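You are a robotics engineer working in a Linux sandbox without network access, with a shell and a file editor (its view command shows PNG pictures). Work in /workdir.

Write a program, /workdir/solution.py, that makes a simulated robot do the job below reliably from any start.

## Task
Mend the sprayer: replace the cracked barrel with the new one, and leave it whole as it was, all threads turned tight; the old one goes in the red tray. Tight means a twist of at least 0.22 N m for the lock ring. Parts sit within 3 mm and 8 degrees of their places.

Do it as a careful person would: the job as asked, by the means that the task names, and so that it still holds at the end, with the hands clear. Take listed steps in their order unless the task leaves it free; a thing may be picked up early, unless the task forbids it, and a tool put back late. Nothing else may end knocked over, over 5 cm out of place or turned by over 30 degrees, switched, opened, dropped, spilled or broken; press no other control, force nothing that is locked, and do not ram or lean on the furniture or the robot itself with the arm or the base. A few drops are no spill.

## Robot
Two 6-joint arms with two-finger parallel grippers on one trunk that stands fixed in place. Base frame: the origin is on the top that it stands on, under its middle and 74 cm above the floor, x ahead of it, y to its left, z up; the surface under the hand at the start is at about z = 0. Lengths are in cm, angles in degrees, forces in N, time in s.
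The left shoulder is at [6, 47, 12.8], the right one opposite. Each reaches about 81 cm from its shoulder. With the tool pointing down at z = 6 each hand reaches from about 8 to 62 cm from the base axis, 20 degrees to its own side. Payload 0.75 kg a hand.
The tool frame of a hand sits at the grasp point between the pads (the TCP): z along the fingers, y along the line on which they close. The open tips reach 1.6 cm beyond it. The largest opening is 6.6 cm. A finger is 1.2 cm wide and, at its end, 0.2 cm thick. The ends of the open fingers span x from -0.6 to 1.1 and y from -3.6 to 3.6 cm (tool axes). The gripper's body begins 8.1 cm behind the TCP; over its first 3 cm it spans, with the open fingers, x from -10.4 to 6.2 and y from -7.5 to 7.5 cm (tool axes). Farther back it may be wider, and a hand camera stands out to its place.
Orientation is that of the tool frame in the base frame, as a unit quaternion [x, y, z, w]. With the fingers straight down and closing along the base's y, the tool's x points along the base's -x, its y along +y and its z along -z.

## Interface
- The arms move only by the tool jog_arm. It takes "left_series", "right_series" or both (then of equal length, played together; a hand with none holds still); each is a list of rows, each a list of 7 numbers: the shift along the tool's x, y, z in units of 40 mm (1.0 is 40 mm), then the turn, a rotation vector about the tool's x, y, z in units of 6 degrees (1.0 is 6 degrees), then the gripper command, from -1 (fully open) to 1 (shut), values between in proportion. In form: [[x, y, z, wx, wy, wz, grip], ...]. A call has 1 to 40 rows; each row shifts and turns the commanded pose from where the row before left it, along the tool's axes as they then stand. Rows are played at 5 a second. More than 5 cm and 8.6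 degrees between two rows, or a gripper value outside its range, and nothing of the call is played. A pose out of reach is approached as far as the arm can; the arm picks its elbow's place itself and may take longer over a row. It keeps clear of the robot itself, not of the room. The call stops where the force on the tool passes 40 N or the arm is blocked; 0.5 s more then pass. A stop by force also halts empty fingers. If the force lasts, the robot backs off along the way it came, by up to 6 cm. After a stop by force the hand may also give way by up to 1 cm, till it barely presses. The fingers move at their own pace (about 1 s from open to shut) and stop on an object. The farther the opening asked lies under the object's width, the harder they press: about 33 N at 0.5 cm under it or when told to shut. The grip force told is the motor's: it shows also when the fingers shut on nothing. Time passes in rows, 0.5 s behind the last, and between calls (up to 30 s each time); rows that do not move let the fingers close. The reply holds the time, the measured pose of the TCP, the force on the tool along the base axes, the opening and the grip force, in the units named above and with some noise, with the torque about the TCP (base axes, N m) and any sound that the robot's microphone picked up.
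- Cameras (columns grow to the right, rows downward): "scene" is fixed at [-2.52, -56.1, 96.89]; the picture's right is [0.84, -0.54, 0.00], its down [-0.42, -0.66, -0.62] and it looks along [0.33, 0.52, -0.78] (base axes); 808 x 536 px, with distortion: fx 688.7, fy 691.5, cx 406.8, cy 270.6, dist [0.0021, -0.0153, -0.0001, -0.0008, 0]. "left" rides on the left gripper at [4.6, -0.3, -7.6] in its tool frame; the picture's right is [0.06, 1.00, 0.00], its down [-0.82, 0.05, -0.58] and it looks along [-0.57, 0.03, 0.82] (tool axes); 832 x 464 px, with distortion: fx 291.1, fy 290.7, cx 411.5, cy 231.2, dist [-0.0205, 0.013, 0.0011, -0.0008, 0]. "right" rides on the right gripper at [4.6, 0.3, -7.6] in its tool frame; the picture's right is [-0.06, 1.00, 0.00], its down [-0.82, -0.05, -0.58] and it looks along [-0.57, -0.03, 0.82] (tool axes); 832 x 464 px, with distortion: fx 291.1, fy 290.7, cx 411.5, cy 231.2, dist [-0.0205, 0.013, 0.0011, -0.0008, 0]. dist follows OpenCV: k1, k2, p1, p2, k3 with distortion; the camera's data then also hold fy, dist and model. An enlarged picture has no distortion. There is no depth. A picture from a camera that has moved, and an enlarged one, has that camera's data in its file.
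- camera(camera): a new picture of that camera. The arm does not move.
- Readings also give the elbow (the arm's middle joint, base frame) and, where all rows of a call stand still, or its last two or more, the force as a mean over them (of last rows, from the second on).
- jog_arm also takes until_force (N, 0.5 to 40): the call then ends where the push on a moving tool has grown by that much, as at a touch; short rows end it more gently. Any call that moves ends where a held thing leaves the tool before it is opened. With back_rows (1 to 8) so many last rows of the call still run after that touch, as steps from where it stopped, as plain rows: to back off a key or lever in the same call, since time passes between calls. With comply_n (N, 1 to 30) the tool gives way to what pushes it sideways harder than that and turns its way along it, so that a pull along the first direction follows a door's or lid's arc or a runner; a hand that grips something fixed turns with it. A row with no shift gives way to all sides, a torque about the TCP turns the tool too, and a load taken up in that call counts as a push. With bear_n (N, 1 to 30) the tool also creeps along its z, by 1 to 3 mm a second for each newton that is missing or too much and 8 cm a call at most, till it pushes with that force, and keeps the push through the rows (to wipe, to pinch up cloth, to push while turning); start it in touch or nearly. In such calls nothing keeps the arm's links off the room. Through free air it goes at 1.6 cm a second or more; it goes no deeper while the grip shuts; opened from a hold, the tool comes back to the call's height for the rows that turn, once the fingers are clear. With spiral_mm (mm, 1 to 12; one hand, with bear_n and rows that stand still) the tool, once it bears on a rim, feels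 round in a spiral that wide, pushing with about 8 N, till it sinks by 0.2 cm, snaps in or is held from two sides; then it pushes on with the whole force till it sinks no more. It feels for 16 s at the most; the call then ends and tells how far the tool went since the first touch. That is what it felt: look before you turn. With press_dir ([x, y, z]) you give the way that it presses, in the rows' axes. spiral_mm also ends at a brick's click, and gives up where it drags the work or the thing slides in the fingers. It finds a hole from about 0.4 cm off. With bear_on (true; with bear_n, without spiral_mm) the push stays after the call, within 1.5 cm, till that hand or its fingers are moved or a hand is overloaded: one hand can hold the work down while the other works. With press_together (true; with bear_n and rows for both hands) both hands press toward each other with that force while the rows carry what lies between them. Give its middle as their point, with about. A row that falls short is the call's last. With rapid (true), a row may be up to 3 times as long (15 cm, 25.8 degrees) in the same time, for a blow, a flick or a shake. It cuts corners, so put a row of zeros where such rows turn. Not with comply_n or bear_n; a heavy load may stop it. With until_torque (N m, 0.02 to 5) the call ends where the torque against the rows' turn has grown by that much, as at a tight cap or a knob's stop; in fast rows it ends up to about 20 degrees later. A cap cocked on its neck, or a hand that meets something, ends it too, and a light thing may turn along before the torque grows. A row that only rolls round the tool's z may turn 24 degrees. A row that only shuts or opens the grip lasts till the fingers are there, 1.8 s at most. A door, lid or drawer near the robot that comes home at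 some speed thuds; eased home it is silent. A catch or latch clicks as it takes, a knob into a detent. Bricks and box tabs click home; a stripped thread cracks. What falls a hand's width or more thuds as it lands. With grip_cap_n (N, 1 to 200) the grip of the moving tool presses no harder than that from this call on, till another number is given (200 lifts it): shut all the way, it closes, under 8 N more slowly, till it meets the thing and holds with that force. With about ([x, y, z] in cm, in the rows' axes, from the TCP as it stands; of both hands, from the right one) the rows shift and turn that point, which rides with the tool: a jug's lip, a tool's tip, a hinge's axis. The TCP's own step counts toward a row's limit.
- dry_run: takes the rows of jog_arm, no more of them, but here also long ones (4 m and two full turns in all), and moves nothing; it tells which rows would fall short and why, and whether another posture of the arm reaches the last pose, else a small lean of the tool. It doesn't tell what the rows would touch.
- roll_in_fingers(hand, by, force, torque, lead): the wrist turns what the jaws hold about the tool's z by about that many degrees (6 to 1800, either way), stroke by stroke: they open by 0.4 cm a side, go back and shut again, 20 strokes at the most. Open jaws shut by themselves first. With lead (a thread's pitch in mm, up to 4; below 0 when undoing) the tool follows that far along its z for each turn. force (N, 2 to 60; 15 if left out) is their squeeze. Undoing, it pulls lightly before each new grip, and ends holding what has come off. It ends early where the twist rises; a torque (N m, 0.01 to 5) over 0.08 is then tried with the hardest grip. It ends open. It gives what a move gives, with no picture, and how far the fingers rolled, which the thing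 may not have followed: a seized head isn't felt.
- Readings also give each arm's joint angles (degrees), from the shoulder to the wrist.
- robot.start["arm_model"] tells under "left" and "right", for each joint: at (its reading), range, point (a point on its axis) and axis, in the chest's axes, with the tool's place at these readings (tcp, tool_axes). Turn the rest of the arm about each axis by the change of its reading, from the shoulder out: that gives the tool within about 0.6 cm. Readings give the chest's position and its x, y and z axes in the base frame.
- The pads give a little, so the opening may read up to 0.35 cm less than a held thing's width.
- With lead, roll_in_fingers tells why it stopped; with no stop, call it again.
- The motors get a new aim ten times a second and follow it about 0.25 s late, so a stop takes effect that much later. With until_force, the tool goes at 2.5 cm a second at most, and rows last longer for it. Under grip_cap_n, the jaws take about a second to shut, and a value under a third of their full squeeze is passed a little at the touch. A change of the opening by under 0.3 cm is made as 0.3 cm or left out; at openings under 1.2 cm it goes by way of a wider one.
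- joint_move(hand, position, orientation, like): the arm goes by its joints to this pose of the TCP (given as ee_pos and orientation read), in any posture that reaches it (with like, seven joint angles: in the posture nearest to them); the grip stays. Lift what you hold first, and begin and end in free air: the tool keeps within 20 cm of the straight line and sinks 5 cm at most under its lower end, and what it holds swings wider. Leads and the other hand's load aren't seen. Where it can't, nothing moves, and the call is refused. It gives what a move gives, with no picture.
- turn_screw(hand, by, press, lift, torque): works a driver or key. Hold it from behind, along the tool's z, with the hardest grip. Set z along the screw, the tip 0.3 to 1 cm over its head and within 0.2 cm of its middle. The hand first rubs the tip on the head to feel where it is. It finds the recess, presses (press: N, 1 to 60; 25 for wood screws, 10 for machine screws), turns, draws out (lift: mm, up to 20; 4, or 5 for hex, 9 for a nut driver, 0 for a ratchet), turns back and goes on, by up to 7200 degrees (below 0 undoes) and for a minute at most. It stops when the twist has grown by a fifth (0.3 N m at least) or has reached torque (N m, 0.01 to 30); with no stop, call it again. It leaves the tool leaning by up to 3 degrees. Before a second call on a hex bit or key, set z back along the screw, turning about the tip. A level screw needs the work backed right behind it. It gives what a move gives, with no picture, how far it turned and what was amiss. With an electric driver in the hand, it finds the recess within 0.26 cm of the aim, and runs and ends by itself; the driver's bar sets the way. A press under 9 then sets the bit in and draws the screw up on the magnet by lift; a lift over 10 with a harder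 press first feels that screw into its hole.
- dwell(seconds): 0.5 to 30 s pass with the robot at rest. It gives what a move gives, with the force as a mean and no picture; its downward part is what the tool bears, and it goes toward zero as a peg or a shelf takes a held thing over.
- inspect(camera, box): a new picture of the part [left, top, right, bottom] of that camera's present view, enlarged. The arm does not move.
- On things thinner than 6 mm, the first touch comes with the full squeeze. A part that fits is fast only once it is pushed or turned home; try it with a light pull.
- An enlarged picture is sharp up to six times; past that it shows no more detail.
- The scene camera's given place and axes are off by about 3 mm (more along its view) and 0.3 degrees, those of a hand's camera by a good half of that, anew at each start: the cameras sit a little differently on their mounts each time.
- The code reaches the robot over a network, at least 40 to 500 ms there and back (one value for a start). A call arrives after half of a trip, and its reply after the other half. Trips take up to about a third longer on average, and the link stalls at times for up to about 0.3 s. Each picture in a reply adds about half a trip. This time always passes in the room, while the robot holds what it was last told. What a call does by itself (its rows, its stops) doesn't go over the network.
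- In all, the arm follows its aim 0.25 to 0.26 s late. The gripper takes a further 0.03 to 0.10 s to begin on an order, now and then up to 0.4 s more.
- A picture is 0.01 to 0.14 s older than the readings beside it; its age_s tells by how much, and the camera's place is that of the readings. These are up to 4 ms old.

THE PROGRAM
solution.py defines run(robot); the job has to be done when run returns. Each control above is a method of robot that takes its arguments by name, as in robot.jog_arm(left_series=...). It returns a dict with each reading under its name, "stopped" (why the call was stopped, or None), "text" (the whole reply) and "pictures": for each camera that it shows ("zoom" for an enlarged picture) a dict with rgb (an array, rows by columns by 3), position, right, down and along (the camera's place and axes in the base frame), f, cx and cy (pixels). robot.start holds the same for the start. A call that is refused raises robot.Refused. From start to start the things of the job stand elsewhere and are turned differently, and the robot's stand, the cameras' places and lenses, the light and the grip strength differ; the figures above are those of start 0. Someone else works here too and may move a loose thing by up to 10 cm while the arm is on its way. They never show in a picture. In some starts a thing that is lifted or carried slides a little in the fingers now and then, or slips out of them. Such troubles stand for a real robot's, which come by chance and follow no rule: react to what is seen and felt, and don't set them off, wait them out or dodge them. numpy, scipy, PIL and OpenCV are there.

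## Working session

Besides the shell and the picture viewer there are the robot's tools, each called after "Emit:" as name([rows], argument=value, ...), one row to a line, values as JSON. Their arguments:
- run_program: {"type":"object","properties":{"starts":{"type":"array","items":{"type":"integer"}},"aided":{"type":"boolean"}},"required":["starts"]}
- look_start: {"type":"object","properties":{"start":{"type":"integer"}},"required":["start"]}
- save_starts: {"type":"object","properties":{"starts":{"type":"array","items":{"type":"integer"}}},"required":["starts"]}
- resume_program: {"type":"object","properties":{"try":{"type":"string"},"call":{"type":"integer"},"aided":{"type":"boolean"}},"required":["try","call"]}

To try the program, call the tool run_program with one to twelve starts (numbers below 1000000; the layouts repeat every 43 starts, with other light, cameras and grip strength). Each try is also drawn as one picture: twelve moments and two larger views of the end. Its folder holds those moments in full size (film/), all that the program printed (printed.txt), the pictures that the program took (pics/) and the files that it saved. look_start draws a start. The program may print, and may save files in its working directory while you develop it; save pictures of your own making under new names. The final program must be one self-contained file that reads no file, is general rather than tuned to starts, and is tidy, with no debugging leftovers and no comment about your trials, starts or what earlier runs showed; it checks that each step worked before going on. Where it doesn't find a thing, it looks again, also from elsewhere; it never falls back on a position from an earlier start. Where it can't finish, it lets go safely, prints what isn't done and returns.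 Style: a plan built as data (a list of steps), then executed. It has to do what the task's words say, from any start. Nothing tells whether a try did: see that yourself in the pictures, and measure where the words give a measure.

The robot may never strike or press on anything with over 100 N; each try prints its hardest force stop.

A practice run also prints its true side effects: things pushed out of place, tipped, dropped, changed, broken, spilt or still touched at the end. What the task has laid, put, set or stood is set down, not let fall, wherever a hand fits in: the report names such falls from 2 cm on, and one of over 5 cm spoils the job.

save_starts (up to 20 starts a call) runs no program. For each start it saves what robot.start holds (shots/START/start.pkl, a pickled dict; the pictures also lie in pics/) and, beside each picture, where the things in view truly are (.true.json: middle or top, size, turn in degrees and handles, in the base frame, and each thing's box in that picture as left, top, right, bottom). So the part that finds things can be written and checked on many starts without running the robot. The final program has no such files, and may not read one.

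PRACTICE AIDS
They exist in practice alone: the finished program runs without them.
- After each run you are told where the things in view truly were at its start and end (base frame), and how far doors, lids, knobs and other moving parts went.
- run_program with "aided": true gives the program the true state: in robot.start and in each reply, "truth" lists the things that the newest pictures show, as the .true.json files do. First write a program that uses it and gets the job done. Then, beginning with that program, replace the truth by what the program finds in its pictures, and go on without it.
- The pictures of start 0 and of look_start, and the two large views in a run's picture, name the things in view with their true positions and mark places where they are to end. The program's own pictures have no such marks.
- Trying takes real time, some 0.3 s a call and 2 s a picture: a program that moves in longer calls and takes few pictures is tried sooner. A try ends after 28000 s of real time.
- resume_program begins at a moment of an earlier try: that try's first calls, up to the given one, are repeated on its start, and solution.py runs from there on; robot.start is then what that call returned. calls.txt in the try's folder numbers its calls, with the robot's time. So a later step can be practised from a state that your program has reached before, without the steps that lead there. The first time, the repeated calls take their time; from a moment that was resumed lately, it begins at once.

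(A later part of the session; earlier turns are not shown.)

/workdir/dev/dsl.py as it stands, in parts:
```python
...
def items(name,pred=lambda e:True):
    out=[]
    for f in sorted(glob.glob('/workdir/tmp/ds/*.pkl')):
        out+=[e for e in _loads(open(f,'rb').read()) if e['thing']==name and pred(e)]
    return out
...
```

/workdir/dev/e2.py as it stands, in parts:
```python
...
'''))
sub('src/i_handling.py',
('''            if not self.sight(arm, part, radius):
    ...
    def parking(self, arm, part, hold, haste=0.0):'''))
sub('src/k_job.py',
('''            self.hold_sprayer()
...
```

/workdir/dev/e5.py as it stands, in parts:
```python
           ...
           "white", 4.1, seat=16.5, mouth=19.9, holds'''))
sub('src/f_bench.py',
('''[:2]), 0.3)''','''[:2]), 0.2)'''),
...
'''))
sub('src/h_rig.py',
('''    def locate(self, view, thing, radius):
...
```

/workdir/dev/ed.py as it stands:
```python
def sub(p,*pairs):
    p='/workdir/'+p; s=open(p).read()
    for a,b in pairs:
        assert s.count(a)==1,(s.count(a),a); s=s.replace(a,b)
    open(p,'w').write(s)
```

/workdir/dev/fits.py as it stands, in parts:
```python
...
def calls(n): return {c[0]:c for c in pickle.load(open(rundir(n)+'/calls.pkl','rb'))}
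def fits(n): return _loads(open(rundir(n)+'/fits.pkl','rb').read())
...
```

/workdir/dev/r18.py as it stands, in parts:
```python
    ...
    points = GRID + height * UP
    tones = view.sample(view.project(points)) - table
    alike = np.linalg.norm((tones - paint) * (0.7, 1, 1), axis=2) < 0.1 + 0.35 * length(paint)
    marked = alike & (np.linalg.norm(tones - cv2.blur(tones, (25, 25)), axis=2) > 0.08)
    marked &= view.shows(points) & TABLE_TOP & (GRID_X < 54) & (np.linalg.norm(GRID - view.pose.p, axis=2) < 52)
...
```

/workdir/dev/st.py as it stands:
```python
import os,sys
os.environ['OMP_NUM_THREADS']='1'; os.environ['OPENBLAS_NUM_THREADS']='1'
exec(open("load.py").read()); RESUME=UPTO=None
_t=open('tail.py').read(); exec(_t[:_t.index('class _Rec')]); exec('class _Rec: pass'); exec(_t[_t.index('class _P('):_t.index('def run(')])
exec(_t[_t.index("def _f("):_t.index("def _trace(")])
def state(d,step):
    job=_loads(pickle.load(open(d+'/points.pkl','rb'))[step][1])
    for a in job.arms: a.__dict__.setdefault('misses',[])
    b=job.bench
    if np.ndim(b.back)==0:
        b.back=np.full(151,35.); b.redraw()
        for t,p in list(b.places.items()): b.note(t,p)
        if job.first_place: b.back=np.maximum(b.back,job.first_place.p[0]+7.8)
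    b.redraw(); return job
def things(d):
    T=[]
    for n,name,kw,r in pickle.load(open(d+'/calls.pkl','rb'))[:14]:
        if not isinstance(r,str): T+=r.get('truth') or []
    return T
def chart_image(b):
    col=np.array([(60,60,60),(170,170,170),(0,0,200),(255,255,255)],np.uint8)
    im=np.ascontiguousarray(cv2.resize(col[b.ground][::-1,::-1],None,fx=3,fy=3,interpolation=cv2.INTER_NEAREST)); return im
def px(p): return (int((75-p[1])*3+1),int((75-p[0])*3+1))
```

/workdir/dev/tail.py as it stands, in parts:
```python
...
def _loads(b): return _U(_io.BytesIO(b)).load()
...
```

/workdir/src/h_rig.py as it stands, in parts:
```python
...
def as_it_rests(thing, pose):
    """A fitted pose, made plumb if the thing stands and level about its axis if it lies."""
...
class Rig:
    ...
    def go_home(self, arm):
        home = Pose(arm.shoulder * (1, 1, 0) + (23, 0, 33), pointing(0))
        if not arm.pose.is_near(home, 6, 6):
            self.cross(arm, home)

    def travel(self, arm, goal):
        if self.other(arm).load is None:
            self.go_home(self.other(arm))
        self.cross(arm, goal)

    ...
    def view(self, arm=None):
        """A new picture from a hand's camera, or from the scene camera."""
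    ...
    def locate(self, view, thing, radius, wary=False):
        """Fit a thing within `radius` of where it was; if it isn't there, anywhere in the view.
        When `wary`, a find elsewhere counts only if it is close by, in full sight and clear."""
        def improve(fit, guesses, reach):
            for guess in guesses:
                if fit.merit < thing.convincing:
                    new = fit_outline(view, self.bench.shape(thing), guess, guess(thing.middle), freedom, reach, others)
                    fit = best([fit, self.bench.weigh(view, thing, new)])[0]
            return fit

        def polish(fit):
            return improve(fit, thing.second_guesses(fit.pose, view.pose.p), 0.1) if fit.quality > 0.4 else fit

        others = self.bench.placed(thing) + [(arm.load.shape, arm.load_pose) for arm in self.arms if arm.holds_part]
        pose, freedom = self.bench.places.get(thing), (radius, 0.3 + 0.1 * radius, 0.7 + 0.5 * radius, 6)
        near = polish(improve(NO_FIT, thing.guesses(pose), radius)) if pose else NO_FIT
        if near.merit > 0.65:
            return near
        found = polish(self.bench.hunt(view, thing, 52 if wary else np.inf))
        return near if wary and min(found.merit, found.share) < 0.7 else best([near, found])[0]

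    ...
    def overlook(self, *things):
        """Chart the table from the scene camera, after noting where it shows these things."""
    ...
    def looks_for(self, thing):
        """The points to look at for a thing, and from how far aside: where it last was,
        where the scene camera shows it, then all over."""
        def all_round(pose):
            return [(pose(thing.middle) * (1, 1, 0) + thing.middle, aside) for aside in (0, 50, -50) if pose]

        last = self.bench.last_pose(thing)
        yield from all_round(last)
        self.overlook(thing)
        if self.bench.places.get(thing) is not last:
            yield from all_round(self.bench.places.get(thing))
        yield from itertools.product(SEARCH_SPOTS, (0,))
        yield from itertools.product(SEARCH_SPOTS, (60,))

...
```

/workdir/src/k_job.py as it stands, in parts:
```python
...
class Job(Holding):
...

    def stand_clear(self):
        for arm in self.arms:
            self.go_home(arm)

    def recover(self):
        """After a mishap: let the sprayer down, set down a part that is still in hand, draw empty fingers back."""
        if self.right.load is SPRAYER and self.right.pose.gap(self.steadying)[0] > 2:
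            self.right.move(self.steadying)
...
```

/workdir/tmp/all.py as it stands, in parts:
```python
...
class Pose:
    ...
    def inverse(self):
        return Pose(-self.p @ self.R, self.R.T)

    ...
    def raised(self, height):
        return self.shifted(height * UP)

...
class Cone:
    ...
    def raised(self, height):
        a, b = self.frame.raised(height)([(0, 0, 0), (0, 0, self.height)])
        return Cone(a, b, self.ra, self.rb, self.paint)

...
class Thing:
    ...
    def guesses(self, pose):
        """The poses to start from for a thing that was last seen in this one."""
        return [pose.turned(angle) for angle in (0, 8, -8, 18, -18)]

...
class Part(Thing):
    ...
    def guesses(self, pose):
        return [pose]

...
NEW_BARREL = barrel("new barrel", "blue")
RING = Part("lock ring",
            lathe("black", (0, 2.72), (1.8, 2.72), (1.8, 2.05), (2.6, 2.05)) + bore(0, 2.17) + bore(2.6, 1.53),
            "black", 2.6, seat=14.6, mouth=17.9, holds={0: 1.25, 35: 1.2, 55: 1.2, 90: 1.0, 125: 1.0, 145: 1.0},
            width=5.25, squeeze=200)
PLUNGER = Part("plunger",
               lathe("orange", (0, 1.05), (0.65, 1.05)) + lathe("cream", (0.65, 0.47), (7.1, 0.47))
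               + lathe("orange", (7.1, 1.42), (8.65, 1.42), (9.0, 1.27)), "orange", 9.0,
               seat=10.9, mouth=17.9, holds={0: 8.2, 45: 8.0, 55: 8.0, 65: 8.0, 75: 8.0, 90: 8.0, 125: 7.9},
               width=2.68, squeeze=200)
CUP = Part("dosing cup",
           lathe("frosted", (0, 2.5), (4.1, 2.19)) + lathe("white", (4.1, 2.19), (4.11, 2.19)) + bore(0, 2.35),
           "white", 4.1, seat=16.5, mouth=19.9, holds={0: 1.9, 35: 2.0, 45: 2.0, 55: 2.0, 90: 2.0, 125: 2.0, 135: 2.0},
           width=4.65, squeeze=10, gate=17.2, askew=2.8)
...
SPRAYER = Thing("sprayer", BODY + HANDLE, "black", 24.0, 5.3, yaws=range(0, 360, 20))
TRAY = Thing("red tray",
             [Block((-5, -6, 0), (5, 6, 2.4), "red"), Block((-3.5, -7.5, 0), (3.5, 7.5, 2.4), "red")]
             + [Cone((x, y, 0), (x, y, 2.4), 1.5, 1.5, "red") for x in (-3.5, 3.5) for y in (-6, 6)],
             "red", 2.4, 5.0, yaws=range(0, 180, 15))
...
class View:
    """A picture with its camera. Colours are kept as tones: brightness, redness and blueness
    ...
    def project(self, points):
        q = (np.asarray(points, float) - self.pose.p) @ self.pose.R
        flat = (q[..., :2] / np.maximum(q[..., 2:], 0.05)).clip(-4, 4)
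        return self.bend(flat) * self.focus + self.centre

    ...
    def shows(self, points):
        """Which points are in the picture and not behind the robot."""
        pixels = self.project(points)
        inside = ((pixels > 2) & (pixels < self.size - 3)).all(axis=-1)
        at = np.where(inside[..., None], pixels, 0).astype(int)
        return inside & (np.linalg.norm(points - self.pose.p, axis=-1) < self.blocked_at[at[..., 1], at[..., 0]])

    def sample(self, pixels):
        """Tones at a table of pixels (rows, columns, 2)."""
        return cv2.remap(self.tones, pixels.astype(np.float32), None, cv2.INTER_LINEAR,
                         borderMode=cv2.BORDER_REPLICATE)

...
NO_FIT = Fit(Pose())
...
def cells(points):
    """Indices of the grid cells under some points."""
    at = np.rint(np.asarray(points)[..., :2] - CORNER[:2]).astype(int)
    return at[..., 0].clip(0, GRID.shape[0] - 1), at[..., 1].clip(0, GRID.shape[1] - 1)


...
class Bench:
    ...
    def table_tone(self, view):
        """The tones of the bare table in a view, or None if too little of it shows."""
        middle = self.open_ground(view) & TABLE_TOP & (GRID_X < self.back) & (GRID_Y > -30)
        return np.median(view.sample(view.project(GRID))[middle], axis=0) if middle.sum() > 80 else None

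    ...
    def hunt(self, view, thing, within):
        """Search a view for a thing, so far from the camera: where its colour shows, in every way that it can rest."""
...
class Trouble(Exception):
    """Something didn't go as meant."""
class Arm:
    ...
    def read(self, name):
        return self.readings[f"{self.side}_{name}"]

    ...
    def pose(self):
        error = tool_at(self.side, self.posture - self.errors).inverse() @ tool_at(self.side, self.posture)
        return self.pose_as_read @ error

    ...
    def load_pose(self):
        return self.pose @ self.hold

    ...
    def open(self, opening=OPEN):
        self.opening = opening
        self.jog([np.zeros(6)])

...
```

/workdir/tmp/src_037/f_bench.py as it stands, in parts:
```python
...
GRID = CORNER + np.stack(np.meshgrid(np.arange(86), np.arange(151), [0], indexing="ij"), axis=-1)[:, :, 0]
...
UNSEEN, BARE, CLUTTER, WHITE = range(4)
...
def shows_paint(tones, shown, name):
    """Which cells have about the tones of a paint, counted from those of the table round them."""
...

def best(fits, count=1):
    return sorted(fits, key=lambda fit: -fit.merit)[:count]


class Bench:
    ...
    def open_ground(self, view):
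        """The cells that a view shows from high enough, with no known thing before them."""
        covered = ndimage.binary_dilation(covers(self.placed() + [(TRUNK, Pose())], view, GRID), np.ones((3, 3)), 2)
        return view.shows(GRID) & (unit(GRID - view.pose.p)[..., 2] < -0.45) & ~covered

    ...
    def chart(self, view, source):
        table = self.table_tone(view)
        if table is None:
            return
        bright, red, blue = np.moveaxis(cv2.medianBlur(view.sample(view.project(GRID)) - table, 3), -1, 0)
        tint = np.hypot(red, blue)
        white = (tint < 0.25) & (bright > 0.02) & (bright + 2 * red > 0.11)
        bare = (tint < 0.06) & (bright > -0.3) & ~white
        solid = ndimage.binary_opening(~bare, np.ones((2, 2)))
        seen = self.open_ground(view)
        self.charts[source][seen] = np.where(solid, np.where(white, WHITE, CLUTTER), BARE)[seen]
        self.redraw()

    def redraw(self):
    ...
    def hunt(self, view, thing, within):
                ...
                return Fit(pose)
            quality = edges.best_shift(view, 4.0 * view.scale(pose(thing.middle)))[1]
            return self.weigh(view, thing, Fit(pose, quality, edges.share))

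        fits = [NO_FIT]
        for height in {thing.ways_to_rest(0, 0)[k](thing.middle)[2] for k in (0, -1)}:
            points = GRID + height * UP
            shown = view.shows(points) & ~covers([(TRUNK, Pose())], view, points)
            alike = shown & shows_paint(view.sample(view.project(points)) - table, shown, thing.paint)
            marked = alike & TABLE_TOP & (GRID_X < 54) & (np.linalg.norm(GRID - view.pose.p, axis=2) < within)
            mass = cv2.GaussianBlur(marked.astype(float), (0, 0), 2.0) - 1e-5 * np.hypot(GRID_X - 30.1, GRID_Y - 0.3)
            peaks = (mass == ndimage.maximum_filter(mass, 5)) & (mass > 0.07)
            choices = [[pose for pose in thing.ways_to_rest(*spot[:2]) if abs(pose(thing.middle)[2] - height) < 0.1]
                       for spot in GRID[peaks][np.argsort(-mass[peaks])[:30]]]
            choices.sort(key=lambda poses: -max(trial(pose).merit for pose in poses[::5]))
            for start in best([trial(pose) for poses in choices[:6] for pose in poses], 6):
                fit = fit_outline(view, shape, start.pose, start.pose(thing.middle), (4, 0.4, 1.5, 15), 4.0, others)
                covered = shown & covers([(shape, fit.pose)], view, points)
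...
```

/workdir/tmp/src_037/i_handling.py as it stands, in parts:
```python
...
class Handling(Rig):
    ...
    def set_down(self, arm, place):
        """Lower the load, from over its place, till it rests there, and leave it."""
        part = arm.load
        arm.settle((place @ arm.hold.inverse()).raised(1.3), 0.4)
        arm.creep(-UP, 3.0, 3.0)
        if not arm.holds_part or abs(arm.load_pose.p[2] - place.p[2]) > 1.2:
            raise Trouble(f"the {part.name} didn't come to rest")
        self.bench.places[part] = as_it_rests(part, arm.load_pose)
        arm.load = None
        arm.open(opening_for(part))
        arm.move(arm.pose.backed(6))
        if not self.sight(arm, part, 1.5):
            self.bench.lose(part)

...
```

View /workdir/tmp/a.png

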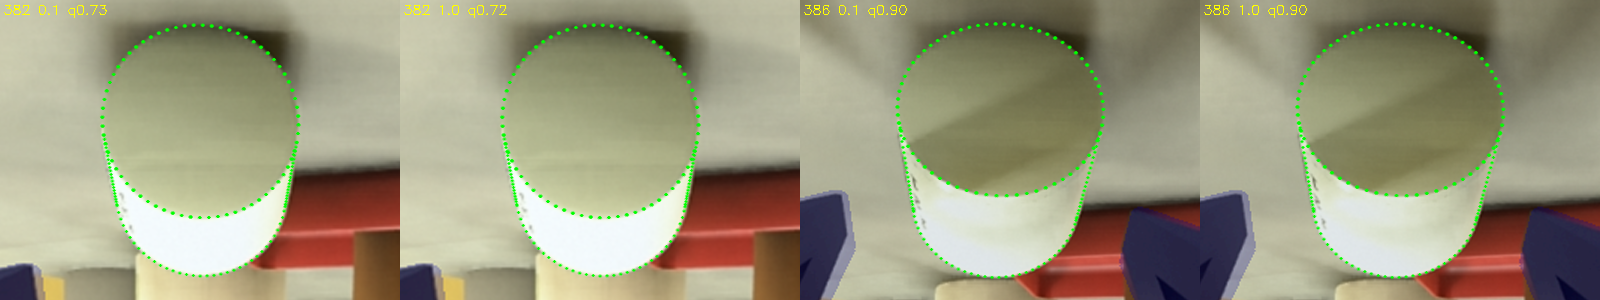

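```bash
cd /workdir/dev; python3 - <<'E'
from ed import sub
sub('src/h_rig.py',('''        near = polish(improve(NO_FIT, thing.guesses(pose), radius)) if pose else NO_FIT
''','''        near = polish(improve(improve(NO_FIT, thing.guesses(pose), radius), [pose], 0.5)) if pose else NO_FIT
'''),
('''        yield from all_round(last)
        self.overlook(thing)
''','''        yield from all_round(last)
        self.stand_clear()
        self.overlook(thing)
'''),
('''    def travel(self, arm, goal):
''','''    def stand_clear(self):
        for arm in self.arms:
            if arm.load is None:
                self.go_home(arm)

    def travel(self, arm, goal):
'''))
sub('src/k_job.py',('''    def stand_clear(self):
        for arm in self.arms:
            self.go_home(arm)

''',''))
sub('src/j_sprayer.py',('''        for arm in self.arms:
            self.go_home(arm)
        self.overlook(SPRAYER, TRAY, NEW_BARREL)
''','''        self.stand_clear()
        self.overlook(SPRAYER, TRAY, NEW_BARREL)
'''))
sub('src/i_handling.py',('''        if not arm.holds_part or abs(arm.load_pose.p[2] - place.p[2]) > 1.2:
            raise Trouble(f"the {part.name} didn't come to rest")
        self.bench.places[part] = as_it_rests(part, arm.load_pose)
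''','''        over = arm.load_pose.p[2] - place.p[2]
        if abs(over) > 1.2:  # it may have slid in the fingers, or have landed on something
            arm.hold = arm.pose.inverse() @ arm.load_pose.raised(-over)
        if over > 1.2 or not arm.holds_part:
            raise Trouble(f"the {part.name} didn't come to rest")
        self.bench.places[part] = as_it_rests(part, arm.load_pose)
'''))
sub('src/f_bench.py',('''            alike = shown & shows_paint(view.sample(view.project(points)) - table, shown, thing.paint)
''','''            tones = view.sample(view.project(points)) - table
            alike = shown & shows_paint(tones, shown, thing.paint)
'''))
E
grep -n "stand_clear" ../src/*.py; cat ds2.py | head -40; cat t24.py | head -50
```

```text
../src/h_rig.py:109:    def stand_clear(self):
../src/h_rig.py:214:        self.stand_clear()
../src/j_sprayer.py:28:        self.stand_clear()
../src/k_job.py:321:        for step in (self.recover, self.let_go_of_sprayer, self.stand_clear):
../src/k_job.py:344:    ("take the hands clear", Job.stand_clear),
"""sprayer fits -> tmp/ds_s/<run>.pkl (every third)"""
exec(open("fits.py").read().split("if __name__")[0].replace("from load import *",open("load.py").read()))
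import os
os.makedirs('/workdir/tmp/ds_s',exist_ok=True)
for d in sorted(glob.glob('/workdir/runs/0*')):
    r,s=d.split('/')[-1].split('_start')
    if int(r) not in map(int,sys.argv[1:]): continue
    n='%d.%s'%(int(r),s); C=calls(n); out={}
    for f in fits(n):
        if not any(x.paint=='brass' for x in f['shape']) or f['n'] not in C or f['n'] in out or not f['args']: continue
        T={x['name']:x for x in C[f['n']][3].get('truth') or []}
        out[f['n']]=dict(run=n,n=f['n'],shape=f['shape'],pic=list(C[f['n']][3]['pictures'].values())[0],camera=list(C[f['n']][3]['pictures'])[0],cam=f['cam'],blocked=f['blocked'],others=f['others'],guess=f['guess'],args=f['args'],fit=f['fit'],truth=T.get('hand sprayer'),all=T)
    L=list(out.values()); L=L[:3]+L[3::3]
    open('/workdir/tmp/ds_s/%s.pkl'%n,'wb').write(_dumps(L)); print(n,len(L),end='; ')
"""false positives of spot_in_sprayer: look for a part in views where it isn't fitted"""
from fits import *
for n in sys.argv[1:]:
    C=calls(n); FF=fits(n); last={}
    for f in FF:
        if len(f['shape'])>=10 and f['fit'].quality>.75 and C[f['n']][2].get('camera')=='left' and length((f['cam'].p-f['fit'].pose.p)[:2])<7 and C[f['n']-1][3].get('left_grip_width',0)>6: last[len(f['shape']),f['shape'][-1].paint]=f
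    for key,f in last.items():
        v=view_of(C,f); sp=f['fit'].pose; others=list(f['others'])+[(f['shape'],sp)]
        nxt={'dark blue':(RING,15.2),'black':(PLUNGER,10.9),'orange':(CUP,16.5),'dark brown':(RING,15.2)}.get(key[1])
        if not nxt: continue
        part,seat=nxt; o=[]
        for h in np.arange(seat,part.mouth+.5,.8):
            g=sp@Pose(h*UP); fit=fit_outline(v,part.shape,g,g(part.middle),(0.2,0.3,3,0.1),0.6,others); m=sp.inverse()(fit.pose(part.middle))-part.middle
            o.append('q%.2f h%.1f d%.1f'%(fit.quality,m[2],length(m[:2])))
        print(n,f['n'],key,part.name,'cam z %.0f'%v.pose.p[2],'; '.join(o[:7]))
```

```bash
cd /workdir/dev; cat load.py | head -30; ls ../shots | tr '\n' ' '; python3 - <<'E'
from ed import sub
sub('src/f_bench.py',('''            tones = view.sample(view.project(points)) - table
            alike = shown & shows_paint(tones, shown, thing.paint)
''','''            alike = shown & shows_paint(view.sample(view.project(points)) - table, shown, thing.paint)
'''),
('''def best(fits, count=1):
''','''def ground_in(view, table):
    """What a view shows at each cell, given the table's tones."""
    bright, red, blue = np.moveaxis(cv2.medianBlur(view.sample(view.project(GRID)) - table, 3), -1, 0)
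    tint = np.hypot(red, blue)
    white = (tint < 0.25) & (bright > 0.02) & (bright + 2 * red > 0.11)
    bare = (tint < 0.06) & (bright > -0.3) & ~white
    return np.where(ndimage.binary_opening(~bare, np.ones((2, 2))), np.where(white, WHITE, CLUTTER), BARE)


def best(fits, count=1):
'''),
('''        if table is None:
            return
        bright, red, blue = np.moveaxis(cv2.medianBlur(view.sample(view.project(GRID)) - table, 3), -1, 0)
        tint = np.hypot(red, blue)
        white = (tint < 0.25) & (bright > 0.02) & (bright + 2 * red > 0.11)
        bare = (tint < 0.06) & (bright > -0.3) & ~white
        solid = ndimage.binary_opening(~bare, np.ones((2, 2)))
        seen = self.open_ground(view)
        self.charts[source][seen] = np.where(solid, np.where(white, WHITE, CLUTTER), BARE)[seen]
        self.redraw()
''','''        if table is not None:
            seen = self.open_ground(view)
            self.charts[source][seen] = ground_in(view, table)[seen]
            self.redraw()
'''))
E
```

```text
import glob,pickle,sys,json,time
sys.path.insert(0,'/workdir')
def source(upto='z'):
    return ''.join(open(f).read() for f in sorted(glob.glob('/workdir/src/*.py')) if f.split('/')[-1][0]<=upto)
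open('/workdir/tmp/all.py','w').write(source())
exec(compile(source(),'/workdir/tmp/all.py','exec'))
np.set_printoptions(precision=2,suppress=True,linewidth=170)
from tools_sheet import sheet
def log(n): return pickle.load(open(glob.glob(f'/workdir/runs/{n:03d}_*')[0]+'/log.pkl','rb'))
def start(s): return pickle.load(open(f'/workdir/shots/{s}/start.pkl','rb'))
def truths(s):
    T={}
    for c in('scene','left','right'):
        for t in json.load(open(f'/workdir/shots/{s}/pics/000_{c}.true.json'))['things']: T[t['name']]=t
    return T
def draw(view,items,crop=True,size=540,others=()):
    im=view.rgb[:,:,::-1].copy(); m=view.blocked_at<999; im[m]=im[m]//4*3+np.array([40,0,0],np.uint8)
    E=[Edges(view,s,p,others,step=.2) for s,p in items]; px=np.vstack([e.pixels for e in E]+[np.zeros((0,2))])
    lo,hi=(px.min(0),px.max(0)) if crop and len(px) else (np.zeros(2),view.size)
    mid=(lo+hi)/2; w=max(hi[0]-lo[0],(hi[1]-lo[1])*1.33)*(1.15 if crop else 1)+8; k=size/w
    M=np.array([[k,0,size/2-k*mid[0]],[0,k,size*.375-k*mid[1]]]); im=cv2.warpAffine(im,M,(size,int(size*.75)),flags=cv2.INTER_CUBIC)
    for u in px@M[:,:2].T+M[:,2]: cv2.circle(im,(int(u[0]*8),int(u[1]*8)),7 if crop else 4,(0,255,0),-1,cv2.LINE_AA,3)
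    return im
def truth(e,name):
    for t in e['truth'] or []:
        if t['name']==name: return t
def qof(st,h): return np.delete(st[h+'_joint angles'],2)*MIRRORS[h]
def tool(st,h): return Pose(st[h+'_ee_pos'],Rotation.from_quat(st[h+'_orientation']).as_matrix())
def draw2(view,shape,pose,size=540,others=()):
    im=view.rgb[:,:,::-1].copy(); im=(255*(im/255.)**.7).astype(np.uint8)
0 1 10 11 12 13 14 15 16 17 18 19 2 3 4 5 6 7 8 9 
```

```bash
cd /workdir/dev; cat > r43.py <<'E'
exec(open('st.py').read())
import glob
def share(b,v,p):
    table=b.table_tone(v)
    if table is None: return np.nan
    m=ndimage.uniform_filter(((ground_in(v,table)!=BARE)&b.open_ground(v)).astype(float),13)
    return m[cells(p)]
ds=sorted(glob.glob('../runs/03[567]_start*'))[int(sys.argv[1])::2]
for d in ds:
    C={c[0]:c for c in pickle.load(open(d+'/calls.pkl','rb'))}
    job=state(d,1); b=job.bench; F=_loads(open(d+'/fits.pkl','rb').read())
    n1=pickle.load(open(d+'/points.pkl','rb'))[1][0]
    nb=b.places.pop(NEW_BARREL); seen=set(); out=[]
    for f in F:
        if f['n']>n1 or f['n'] in seen: continue
        seen.add(f['n']); side,pic=list(C[f['n']][3]['pictures'].items())[0]
        v=View(dict(pic,rgb=cv2.imdecode(pic['rgb'],1))); v.blocked_at=cv2.imdecode(f['blocked'],0).astype(np.float32); v.blocked_at[v.blocked_at==255]=1e3; v.pose=f['cam']
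        if v.shows(nb.p[None])[0]: out.append('%s true %.2f'%(side[0],share(b,v,nb.p)))
        b.places[NEW_BARREL]=nb
        for part in (CUP,RING,PLUNGER):
            r=b.hunt(v,part,np.inf)
            if r: out.append('%s FALSE %s m%.2f %s %.2f'%(side[0],part.name[:4],r.merit,r.pose.p[:2].round(),share(b,v,r.pose(part.middle))))
        b.places.pop(NEW_BARREL)
    print(d[8:],'; '.join(out),flush=True)
E
(timeout 560 python3 r43.py 0 > ../tmp/o0.txt 2>&1 &) ; timeout 560 python3 r43.py 1 > ../tmp/o1.txt 2>&1; sleep 5; cat ../tmp/o0.txt ../tmp/o1.txt
```

```text
035_start27 s true 0.18; s FALSE dosi m0.81 [55. 12.] 0.73; s FALSE lock m0.63 [42.  9.] 0.00; s FALSE plun m0.60 [34. 28.] 0.00; r true 0.09; r FALSE dosi m0.70 [28. 14.] 0.01; r FALSE lock m0.86 [16. 30.] 0.15; l FALSE dosi m0.91 [31. -4.] 0.10; l FALSE lock m0.63 [ 51. -53.] 0.00; l FALSE dosi m0.61 [54. 10.] 0.59; l FALSE lock m0.60 [54. 24.] 0.65; r true 0.20; r FALSE dosi m0.71 [ 54. -30.] 0.62; r FALSE lock m0.82 [49. 18.] 0.00; r FALSE plun m0.53 [33. 28.] -0.00
035_start58 s true 0.18; s FALSE dosi m0.83 [44. 17.] 0.72; s FALSE lock m0.71 [ 22. -16.] 0.17; r true 0.16; r FALSE dosi m0.75 [42. 12.] 0.43; r FALSE lock m0.74 [49. 13.] 0.43; l true 0.04; l FALSE dosi m0.72 [49.  9.] 0.72; l FALSE lock m0.68 [ 30. -18.] 0.09; l FALSE plun m0.60 [ 22. -20.] 0.11; l FALSE dosi m0.62 [ 43. -41.] 0.00; l FALSE lock m0.61 [34. 34.] 0.02; r true 0.24; r FALSE dosi m0.67 [44. -6.] 0.56; r FALSE lock m0.61 [ 23. -16.] 0.28
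035_start63 s true 0.05; s FALSE dosi m0.92 [ 51. -21.] 0.95; s FALSE lock m0.60 [46. -3.] 0.70; r true 0.38; r FALSE dosi m0.84 [48. 12.] 0.49; r FALSE lock m1.00 [15. 22.] 0.01; r FALSE plun m0.60 [24. 17.] 0.05; l true 0.00; l FALSE dosi m0.76 [ 47. -18.] 0.59; l FALSE lock m0.60 [ 56. -42.] 0.67; l true 0.01; l FALSE dosi m0.75 [ 51. -28.] 0.01; l FALSE lock m0.70 [ 35. -28.] 0.07; l FALSE plun m0.53 [38. 16.] -0.00; r true 0.46; r FALSE dosi m0.77 [ 48. -14.] 0.82; r FALSE lock m0.88 [ 18. -11.] -0.00
035_start66 s true 0.19; s FALSE dosi m0.79 [45.  3.] 0.75; s FALSE lock m0.59 [46. 19.] 0.66; s FALSE plun m0.60 [24. 33.] 0.00; r true 0.14; r FALSE dosi m0.77 [45. 17.] 0.67; r FALSE lock m0.65 [ 8. 76.] 0.00; l true 0.37; l FALSE lock m0.54 [23. -9.] 0.00; l FALSE plun m0.65 [22. 24.] 0.00; l true 0.00; l FALSE dosi m0.56 [44. 18.] 0.63; l FALSE lock m0.76 [ 24. -14.] 0.05; r true 0.23; r FALSE dosi m0.78 [44. 10.] 0.59; r FALSE lock m0.95 [51. 24.] 0.37
035_start68 s true 0.21; s FALSE lock m0.66 [ 30. -15.] 0.28; s FALSE plun m0.53 [13. 14.] 0.00; r true 0.04; r FALSE dosi m0.72 [42. 21.] 0.53; r FALSE lock m0.64 [ 19. -10.] 0.07; l true 0.28; l FALSE dosi m0.79 [ 42. -18.] 0.34; l FALSE lock m0.93 [ 58. -26.] 0.11; l FALSE plun m0.64 [23. 17.] 0.01; l true 0.01; l FALSE lock m0.99 [  5. -16.] 0.00; r true 0.27; r FALSE dosi m0.77 [39. 14.] 0.05; r FALSE lock m0.78 [ 15. -24.] 0.12; r FALSE plun m0.61 [16. 17.] -0.00
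035_start70 s true 0.20; s FALSE dosi m0.84 [ 36. -39.] 0.40; s FALSE lock m0.57 [58. 29.] 0.73; r true 0.06; r FALSE dosi m0.83 [48. 40.] 0.14; r FALSE lock m0.94 [19. 65.] -0.00; l FALSE dosi m0.70 [ 50. -52.] 0.00; l FALSE lock m0.59 [30. -3.] 0.10; l FALSE dosi m0.73 [56. 22.] 0.78; l FALSE lock m0.68 [47. -5.] 0.00; r true 0.21; r FALSE dosi m0.81 [ 55. -30.] 0.64; r FALSE lock m0.78 [49. 17.] 0.04
036_start106 s true 0.58; s FALSE dosi m0.84 [ 46. -20.] 0.80; s FALSE lock m0.59 [ 46. -18.] 0.79; r true 0.44; r FALSE dosi m0.90 [48. 12.] 0.49; r FALSE lock m0.82 [14. 50.] 0.00; r FALSE plun m0.58 [24. 17.] 0.05; l true -0.00; l FALSE dosi m0.83 [-2.  8.] -0.00; l FALSE lock m0.62 [ 48. -68.] 0.00; l true 0.02; l FALSE dosi m0.86 [ 49. -24.] 0.33; l FALSE lock m0.69 [ 34. -28.] 0.04; r true 0.43; r FALSE dosi m0.64 [ 28. -60.] 0.44; r FALSE lock m0.87 [ 18. -11.] -0.00
036_start108 s true 0.30; s FALSE dosi m0.81 [53. 18.] 0.83; s FALSE lock m0.61 [51.  4.] 0.82; s FALSE plun m0.62 [33. 34.] 0.05; r true 0.21; r FALSE dosi m0.75 [48. 30.] 0.44; r FALSE lock m0.98 [11. 69.] 0.00; r FALSE plun m0.53 [28. 29.] -0.00; l true -0.00; l FALSE dosi m0.69 [29.  4.] -0.00; l FALSE lock m0.95 [55. -5.] 0.38; l FALSE plun m0.65 [35. 23.] 0.01; l FALSE dosi m0.71 [52. 28.] 0.50; l FALSE lock m0.64 [52. -4.] 0.35; l FALSE plun m0.60 [33. 23.] 0.00; r true 0.29; r FALSE dosi m0.78 [45. 30.] 0.00; r FALSE lock m0.56 [35. -5.] 0.25; r FALSE plun m0.58 [28. 27.] 0.00
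036_start110 s true 0.16; s FALSE dosi m0.70 [ 50. -35.] 0.58; s FALSE lock m0.68 [24. -1.] -0.00; s FALSE plun m0.59 [25. 27.] -0.00; r FALSE dosi m0.81 [50. 10.] 0.33; r FALSE lock m0.68 [21. -2.] -0.00; l FALSE dosi m0.78 [48. -9.] 0.62; l FALSE lock m0.67 [ 13. -34.] 0.15; l FALSE dosi m0.66 [ 48. -17.] 0.00; l FALSE lock m0.65 [ 50. -13.] 0.01; r true 0.20; r FALSE dosi m0.71 [44. -9.] 0.43; r FALSE plun m0.60 [17. 27.] -0.00
036_start112 s true 0.02; s FALSE dosi m0.80 [ 52. -25.] 0.95; s FALSE lock m0.84 [ 35. -24.] 0.02; s FALSE plun m0.62 [ 23. -27.] -0.00; r true 0.50; r FALSE dosi m0.64 [46. 10.] 0.23; r FALSE lock m0.80 [ 5. 24.] 0.01; r FALSE plun m0.64 [35.  9.] 0.02; l true 0.31; l FALSE dosi m0.60 [ 52. -36.] 0.67; l FALSE lock m0.59 [ 50. -25.] 0.44; l true 0.27; l FALSE dosi m0.92 [ 50. -27.] 0.13; l FALSE lock m0.60 [47. -9.] 0.62; r true 0.38; r FALSE dosi m0.64 [ 51. -18.] 0.86; r FALSE lock m0.68 [ 33. -27.] 0.20
036_start114 s true 0.24; s FALSE dosi m0.78 [48.  1.] 0.79; r true 0.26; r FALSE dosi m0.83 [50. 36.] 0.58; r FALSE lock m0.92 [15. 51.] 0.00; l true 0.00; l FALSE dosi m0.69 [50. 12.] 0.85; l FALSE lock m0.73 [ 22. -17.] 0.21; l FALSE plun m0.62 [ 28. -15.] 0.10; l true 0.00; l FALSE dosi m0.62 [45.  2.] 0.67; l FALSE lock m0.74 [ 30. -33.] 0.00; s true 0.25; s FALSE dosi m0.77 [47. 16.] 0.73; s FALSE lock m0.70 [ 3. 57.] 0.02; s FALSE plun m0.56 [20. 18.] 0.00; l true -0.00; l FALSE dosi m0.71 [50. -3.] 0.44; l FALSE lock m0.60 [ 24. -17.] 0.11; r true 0.44; r FALSE dosi m0.72 [43. 31.] -0.00; r FALSE lock m0.60 [ 21. -17.] 0.37
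036_start116 s true 0.18; s FALSE dosi m0.59 [ 45. -14.] 0.79; s FALSE lock m0.74 [45.  3.] 0.70; r true 0.18; r FALSE dosi m0.83 [45.  1.] 0.31; r FALSE lock m0.97 [ 9. 25.] 0.03; l FALSE dosi m0.80 [ 45. -18.] 0.50; l FALSE lock m0.55 [ 48. -18.] 0.54; l true 0.09; l FALSE lock m0.58 [ 47. -20.] 0.11; r true 0.24; r FALSE dosi m0.80 [ 43. -33.] 0.20; r FALSE lock m0.66 [ 23. -14.] 0.05
037_start109 s true 0.12; s FALSE dosi m0.89 [43. -1.] 0.14; s FALSE lock m0.72 [ 45. -56.] 0.72; s FALSE plun m0.61 [ 18. -67.] 0.08; r true 0.13; r FALSE dosi m0.81 [41. -6.] 0.20; r FALSE lock m0.63 [ 8. 79.] 0.00; l true 0.33; l FALSE dosi m0.65 [46.  1.] 0.61; l FALSE lock m0.55 [46. 18.] 0.47; l true 0.00; l FALSE dosi m0.58 [43.  5.] 0.54; l FALSE lock m0.81 [ 25. -14.] 0.05; l FALSE plun m0.57 [41. -8.] 0.00; r true 0.24; r FALSE dosi m0.81 [44. 10.] 0.63; r FALSE lock m0.91 [57. 38.] 0.00
037_start160 s true 0.21; s FALSE dosi m0.73 [53. 25.] 0.43; s FALSE lock m0.64 [ 41. -13.] 0.38; r true 0.07; r FALSE dosi m0.81 [49. 23.] 0.16; r FALSE lock m0.76 [30.  6.] -0.00; l true 0.13; l FALSE dosi m0.62 [ 56. -35.] 0.06; l FALSE lock m0.85 [37. -9.] 0.08; l FALSE plun m0.52 [47.  5.] 0.00; l true 0.12; l FALSE dosi m0.81 [58. -5.] 0.80; l FALSE lock m0.65 [ 40. -12.] 0.14; r true 0.19; r FALSE dosi m0.75 [54. 26.] 0.00; r FALSE lock m0.67 [ 34. -12.] 0.15
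037_start176 s true 0.13; s FALSE dosi m0.84 [ 58. -29.] 0.91; s FALSE lock m0.65 [ 56. -13.] 0.99; r true 0.17; r FALSE dosi m0.78 [52.  8.] 0.43; r FALSE lock m0.55 [14. 78.] 0.00; r FALSE plun m0.58 [24. 11.] 0.14; l true 0.15; l FALSE dosi m0.87 [ 50. -23.] 0.07; l FALSE lock m0.76 [  6. -71.] 0.00; s FALSE dosi m0.79 [ 55. -15.] 0.67; s FALSE lock m0.63 [ 30. -71.] 0.09; l true 0.14; l FALSE dosi m0.89 [ 53. -62.] 0.00; l FALSE lock m0.76 [ 32. -27.] 0.11; r true 0.23; r FALSE dosi m0.83 [51.  5.] 0.45; r FALSE lock m0.70 [52. 44.] 0.00
037_start178 s true 0.24; s FALSE dosi m0.86 [ 55. -24.] 0.95; s FALSE lock m0.66 [ 54. -68.] 0.84; r true 0.02; r FALSE dosi m0.81 [48. 11.] 0.17; r FALSE lock m0.60 [ 5. 67.] 0.00; l true 0.03; l FALSE lock m0.97 [ 51. -17.] 0.07; l FALSE plun m0.53 [36.  9.] 0.05; l true 0.19; l FALSE dosi m0.55 [52. -7.] 0.39; l FALSE lock m0.73 [ 32. -24.] 0.14; l true 0.21; l FALSE dosi m0.68 [ 52. -30.] 0.51; l FALSE lock m0.53 [ 33. -23.] 0.42
035_start55 s true 0.21; s FALSE dosi m0.71 [ 54. -28.] 0.70; s FALSE lock m0.83 [30. 45.] -0.00; s FALSE plun m0.59 [ 40. -26.] 0.25; r true 0.33; r FALSE dosi m0.79 [ 57. -29.] 0.72; r FALSE lock m0.67 [ 26. -11.] 0.02; l true 0.00; l FALSE dosi m0.68 [ 51. -73.] 0.00; l FALSE lock m0.74 [ 17. -70.] 0.00; l FALSE plun m0.57 [ 28. -23.] 0.28; l true 0.00; l FALSE lock m0.68 [ 56. -54.] 0.00; r true 0.57; r FALSE dosi m0.82 [49.  5.] 0.41; r FALSE lock m0.93 [ 53. -34.] 0.30
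035_start59 s true 0.46; s FALSE dosi m0.78 [54. -4.] 0.88; s FALSE lock m0.79 [ 33. -12.] 0.15; s FALSE plun m0.63 [33. 30.] 0.00; r true 0.42; r FALSE dosi m0.95 [49. -9.] 0.08; r FALSE lock m0.63 [23. 81.] 0.00; l true 0.02; l FALSE dosi m0.66 [44.  8.] 0.01; l FALSE lock m0.67 [41. -6.] 0.02; l true 0.04; l FALSE dosi m0.74 [ 60. -36.] 0.00; l FALSE lock m0.86 [35. -8.] 0.01; r true 0.47; r FALSE dosi m0.79 [57. -2.] 0.80; r FALSE lock m0.53 [ 32. -12.] 0.18; r FALSE plun m0.52 [25. 29.] 0.00
035_start64 s true 0.19; s FALSE dosi m0.78 [ 53. -21.] 0.80; s FALSE lock m0.74 [ 31. -23.] 0.17; r true 0.14; r FALSE dosi m0.74 [ 16. -12.] 0.00; r FALSE lock m0.83 [12. 61.] 0.00; l FALSE dosi m0.82 [ 28. -56.] 0.02; l FALSE lock m0.73 [ 56. -25.] 0.38; l FALSE plun m0.56 [33. 12.] 0.02; l true 0.17; l FALSE lock m0.75 [ 33. -28.] 0.22; l FALSE plun m0.52 [26. 10.] 0.00; r true 0.26; r FALSE dosi m0.83 [50.  9.] 0.40; r FALSE lock m0.71 [41. 50.] -0.00
035_start67 s true 0.19; s FALSE dosi m0.76 [ 55. -34.] 0.79; s FALSE lock m0.62 [46. 10.] 0.66; s FALSE plun m0.59 [25. 27.] -0.00; r FALSE dosi m0.73 [47. 21.] 0.41; r FALSE lock m0.65 [ 5. 75.] 0.00; l FALSE dosi m0.81 [ 52. -11.] 0.90; l FALSE lock m0.90 [ 11. -64.] 0.00; l FALSE dosi m0.76 [ 50. -14.] 0.00; l FALSE lock m0.62 [47.  6.] 0.69; r true 0.17; r FALSE dosi m0.78 [44. 27.] 0.00; r FALSE lock m0.63 [ 29. -11.] 0.20; r FALSE plun m0.57 [24. 24.] 0.00
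035_start69 s true 0.12; s FALSE dosi m0.91 [ 49. -30.] 0.39; s FALSE lock m0.69 [ 20. -41.] 0.24; r true 0.46; r FALSE dosi m0.81 [47.  7.] 0.40; r FALSE lock m0.61 [ 21. -14.] 0.00; r FALSE plun m0.76 [36. 10.] 0.04; l true 0.34; l FALSE dosi m0.59 [ 54. -38.] 0.71; l FALSE lock m0.64 [ -4. -56.] 0.00; l true 0.18; l FALSE dosi m0.90 [ 50. -27.] 0.08; l FALSE lock m0.61 [ 48. -29.] 0.05; r true 0.53; r FALSE dosi m0.82 [ 50. -20.] 0.89; r FALSE lock m0.50 [ 35. -26.] 0.34
035_start73 s FALSE dosi m0.80 [ 50. -41.] 0.66; s FALSE lock m0.66 [ 52. -43.] 0.44; r true 0.17; r FALSE dosi m0.79 [45.  1.] 0.36; r FALSE lock m0.87 [57.  8.] 0.27; r FALSE plun m0.61 [12. 11.] 0.00; l FALSE dosi m0.89 [ 43. -18.] 0.56; l FALSE lock m0.88 [ 52. -18.] 0.44; l FALSE dosi m0.52 [41.  2.] 0.42; l FALSE lock m0.55 [ 47. -20.] 0.12; r true 0.24; r FALSE lock m0.60 [ 50. -12.] 0.54
036_start107 s true 0.17; s FALSE dosi m0.92 [ 57. -22.] 0.88; r true 0.13; r FALSE dosi m0.88 [47.  9.] 0.41; r FALSE lock m0.70 [12. 34.] 0.01; l FALSE dosi m0.64 [ 52. -68.] 0.00; l true 0.15; l FALSE dosi m0.51 [50. -3.] 0.24; l FALSE lock m0.71 [ 32. -28.] 0.25; r true 0.23; r FALSE dosi m0.80 [51.  9.] 0.43; r FALSE lock m0.58 [12. 19.] 0.06
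036_start109 s true 0.12; s FALSE dosi m0.89 [43. -1.] 0.14; s FALSE lock m0.72 [ 45. -56.] 0.72; s FALSE plun m0.61 [ 18. -67.] 0.08; r true 0.12; r FALSE dosi m0.85 [41. -6.] 0.17; r FALSE lock m0.61 [ 9. 69.] 0.00; l true 0.36; l FALSE dosi m0.64 [41. -8.] 0.30; l FALSE lock m0.58 [43. 18.] 0.41; l FALSE plun m0.55 [21. -9.] 0.01; l true 0.00; l FALSE dosi m0.54 [43. 19.] 0.46; l FALSE lock m0.80 [ 25. -14.] 0.05; l FALSE plun m0.56 [ 42. -13.] 0.00; r true 0.24; r FALSE dosi m0.89 [47.  8.] 0.62; r FALSE lock m0.94 [51. 25.] 0.30
036_start111 s true 0.19; s FALSE dosi m0.77 [ 25. -49.] 0.45; s FALSE lock m0.64 [58.  1.] 0.77; r true 0.03; r FALSE dosi m1.00 [19. -4.] 0.00; r FALSE lock m0.71 [48.  4.] 0.45; r FALSE plun m0.54 [10. 12.] 0.00; l true 0.28; l FALSE dosi m0.82 [ 42. -18.] 0.57; l FALSE lock m0.75 [ 40. -56.] 0.11; l true 0.02; l FALSE dosi m0.55 [38. -0.] 0.53; l FALSE lock m0.70 [ 44. -25.] 0.00; r true 0.27; r FALSE dosi m0.88 [41. 14.] 0.05; r FALSE lock m0.97 [46. 28.] -0.00; r FALSE plun m0.63 [17. 17.] -0.00
036_start113 s true 0.22; s FALSE dosi m0.76 [51. 38.] 0.54; s FALSE lock m0.63 [-5. 41.] 0.00; r true 0.14; r FALSE dosi m0.69 [53. 11.] 0.38; r FALSE lock m0.87 [42.  9.] 0.00; l FALSE dosi m0.76 [29.  8.] -0.00; l FALSE lock m0.65 [ -3. -23.] 0.12; l FALSE dosi m0.72 [56. 23.] 0.85; r true 0.20; r FALSE dosi m0.75 [55. 24.] -0.00; r FALSE lock m0.98 [10. 15.] 0.01
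036_start115 s true 0.21; s FALSE dosi m0.65 [46. -7.] 0.83; s FALSE lock m0.60 [46. -5.] 0.92; r true 0.14; r FALSE dosi m0.70 [43.  4.] 0.47; r FALSE lock m0.76 [18. 36.] 0.00; r FALSE plun m0.56 [28. 27.] 0.00; l FALSE dosi m0.83 [25. -4.] 0.22; l FALSE lock m0.91 [ 19. -56.] 0.00; l FALSE plun m0.78 [ 36. -18.] 0.18; l FALSE dosi m0.78 [ 49. -22.] 0.00; l FALSE lock m0.68 [43.  6.] 0.61; r true 0.20; r FALSE dosi m0.81 [ 44. -28.] 0.15; r FALSE lock m0.56 [ 30. -11.] 0.17; r FALSE plun m0.56 [13. 25.] -0.00
036_start117 s true 0.18; s FALSE dosi m0.71 [52. 26.] 0.41; s FALSE lock m0.63 [ 39. -13.] 0.41; r true 0.07; r FALSE dosi m0.82 [48. 24.] 0.14; r FALSE lock m0.61 [30. 11.] -0.00; l true 0.09; l FALSE dosi m0.67 [58. -3.] 0.68; l FALSE lock m0.87 [39. -8.] 0.07; l FALSE plun m0.55 [47.  5.] 0.00; l true 0.04; l FALSE dosi m0.84 [58. -5.] 0.78; l FALSE lock m0.78 [ 40. -12.] 0.17; r true 0.20; r FALSE dosi m0.78 [60. 32.] 0.00; r FALSE lock m0.98 [54.  7.] 0.07
037_start152 s true 0.18; s FALSE dosi m0.89 [44. 36.] 0.21; s FALSE lock m0.67 [45.  7.] 0.82; r true 0.13; r FALSE dosi m0.89 [41. -6.] 0.15; r FALSE lock m0.57 [ 22. -12.] 0.23; l true 0.35; l FALSE dosi m0.72 [46.  2.] 0.67; l FALSE lock m0.67 [45. 18.] 0.44; l true 0.00; l FALSE dosi m0.77 [53. 12.] 0.71; l FALSE lock m0.74 [ 24. -14.] 0.09; r true 0.25; r FALSE dosi m0.73 [48.  9.] 0.76; r FALSE lock m0.87 [48. 26.] 0.40
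037_start174 s true 0.22; s FALSE dosi m0.70 [54.  6.] 0.60; s FALSE lock m0.72 [ 48. -15.] 0.08; s FALSE plun m0.67 [ 44. -12.] 0.05; s true 0.22; s FALSE dosi m0.74 [ 35. -47.] 0.33; s FALSE lock m0.72 [ 48. -15.] 0.08; s FALSE plun m0.64 [ 44. -12.] 0.05; r true 0.31; r FALSE dosi m0.75 [ 56. -13.] 0.02; r FALSE lock m0.65 [17. 47.] -0.00; l FALSE dosi m0.80 [ 54. -34.] 0.28; l FALSE lock m0.63 [54.  3.] 0.43; l true 0.25; l FALSE dosi m0.92 [53. 19.] 0.07; l FALSE lock m0.75 [ 12. -26.] 0.07; l FALSE plun m0.50 [27.  4.] 0.00; r true 0.46; r FALSE dosi m0.74 [ 57. -40.] 0.72; r FALSE lock m0.58 [ 33. -15.] 0.23; r FALSE plun m0.68 [29. 14.] -0.00
037_start177 s true 0.41; s FALSE dosi m0.78 [50. 11.] 0.75; s FALSE lock m0.63 [50. 25.] 0.62; r true 0.36; r FALSE dosi m0.78 [52. 10.] 0.54; r FALSE lock m0.96 [19. 54.] 0.00; l FALSE dosi m0.83 [ 52. -58.] 0.00; l FALSE lock m0.62 [ 57. -56.] 0.00; l FALSE lock m0.63 [56.  0.] 0.61; r true 0.41; r FALSE dosi m0.80 [50. 28.] 0.00; r FALSE lock m0.64 [53. 11.] 0.31
037_start180 s true 0.18; s FALSE dosi m0.76 [ 29. -45.] 0.31; s FALSE lock m0.65 [4. 2.] 0.00; s FALSE plun m0.65 [33.  4.] 0.04; r true 0.08; r FALSE dosi m0.74 [ 45. -13.] 0.62; r FALSE lock m0.91 [15. 57.] 0.00; l FALSE dosi m0.76 [ 24. -54.] 0.18; l FALSE lock m0.71 [25. -9.] 0.02; l FALSE dosi m0.90 [ 44. -19.] 0.00; l FALSE lock m0.72 [44. -4.] 0.12; r true 0.20; r FALSE dosi m0.70 [ 50. -16.] 0.78; r FALSE lock m0.60 [ 42. -21.] 0.47; r FALSE plun m0.59 [18. 29.] -0.00
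037_start182 s true 0.11; s FALSE dosi m0.62 [50. 26.] 0.25; s FALSE lock m0.67 [ 55. -35.] 0.10; s FALSE plun m0.66 [31. 23.] -0.00; r true 0.11; r FALSE dosi m0.72 [-5. 12.] 0.05; r FALSE lock m0.84 [12. 22.] 0.01; l FALSE dosi m0.79 [ 32. -10.] 0.20; l FALSE lock m0.70 [47.  9.] 0.04; l true 0.20; l FALSE lock m0.63 [ 40. -14.] 0.25; l true 0.24; l FALSE dosi m0.67 [56. -8.] 0.69; l FALSE lock m0.92 [ 56. -48.] 0.00
037_start191 s true 0.15; s FALSE dosi m0.92 [46. 26.] 0.11; s FALSE lock m0.73 [ 21. -13.] 0.27; r true 0.18; r FALSE dosi m0.74 [49. 10.] 0.60; r FALSE lock m0.93 [22. 81.] 0.00; l true 0.14; l FALSE dosi m0.76 [45. 16.] 0.14; l FALSE lock m0.90 [29. -9.] 0.21; l FALSE plun m0.59 [33. -7.] 0.09; l FALSE dosi m0.74 [43. 24.] 0.07; l true 0.22; l FALSE dosi m0.65 [48. 28.] 0.24; l FALSE lock m0.93 [  4. -23.] 0.06
```

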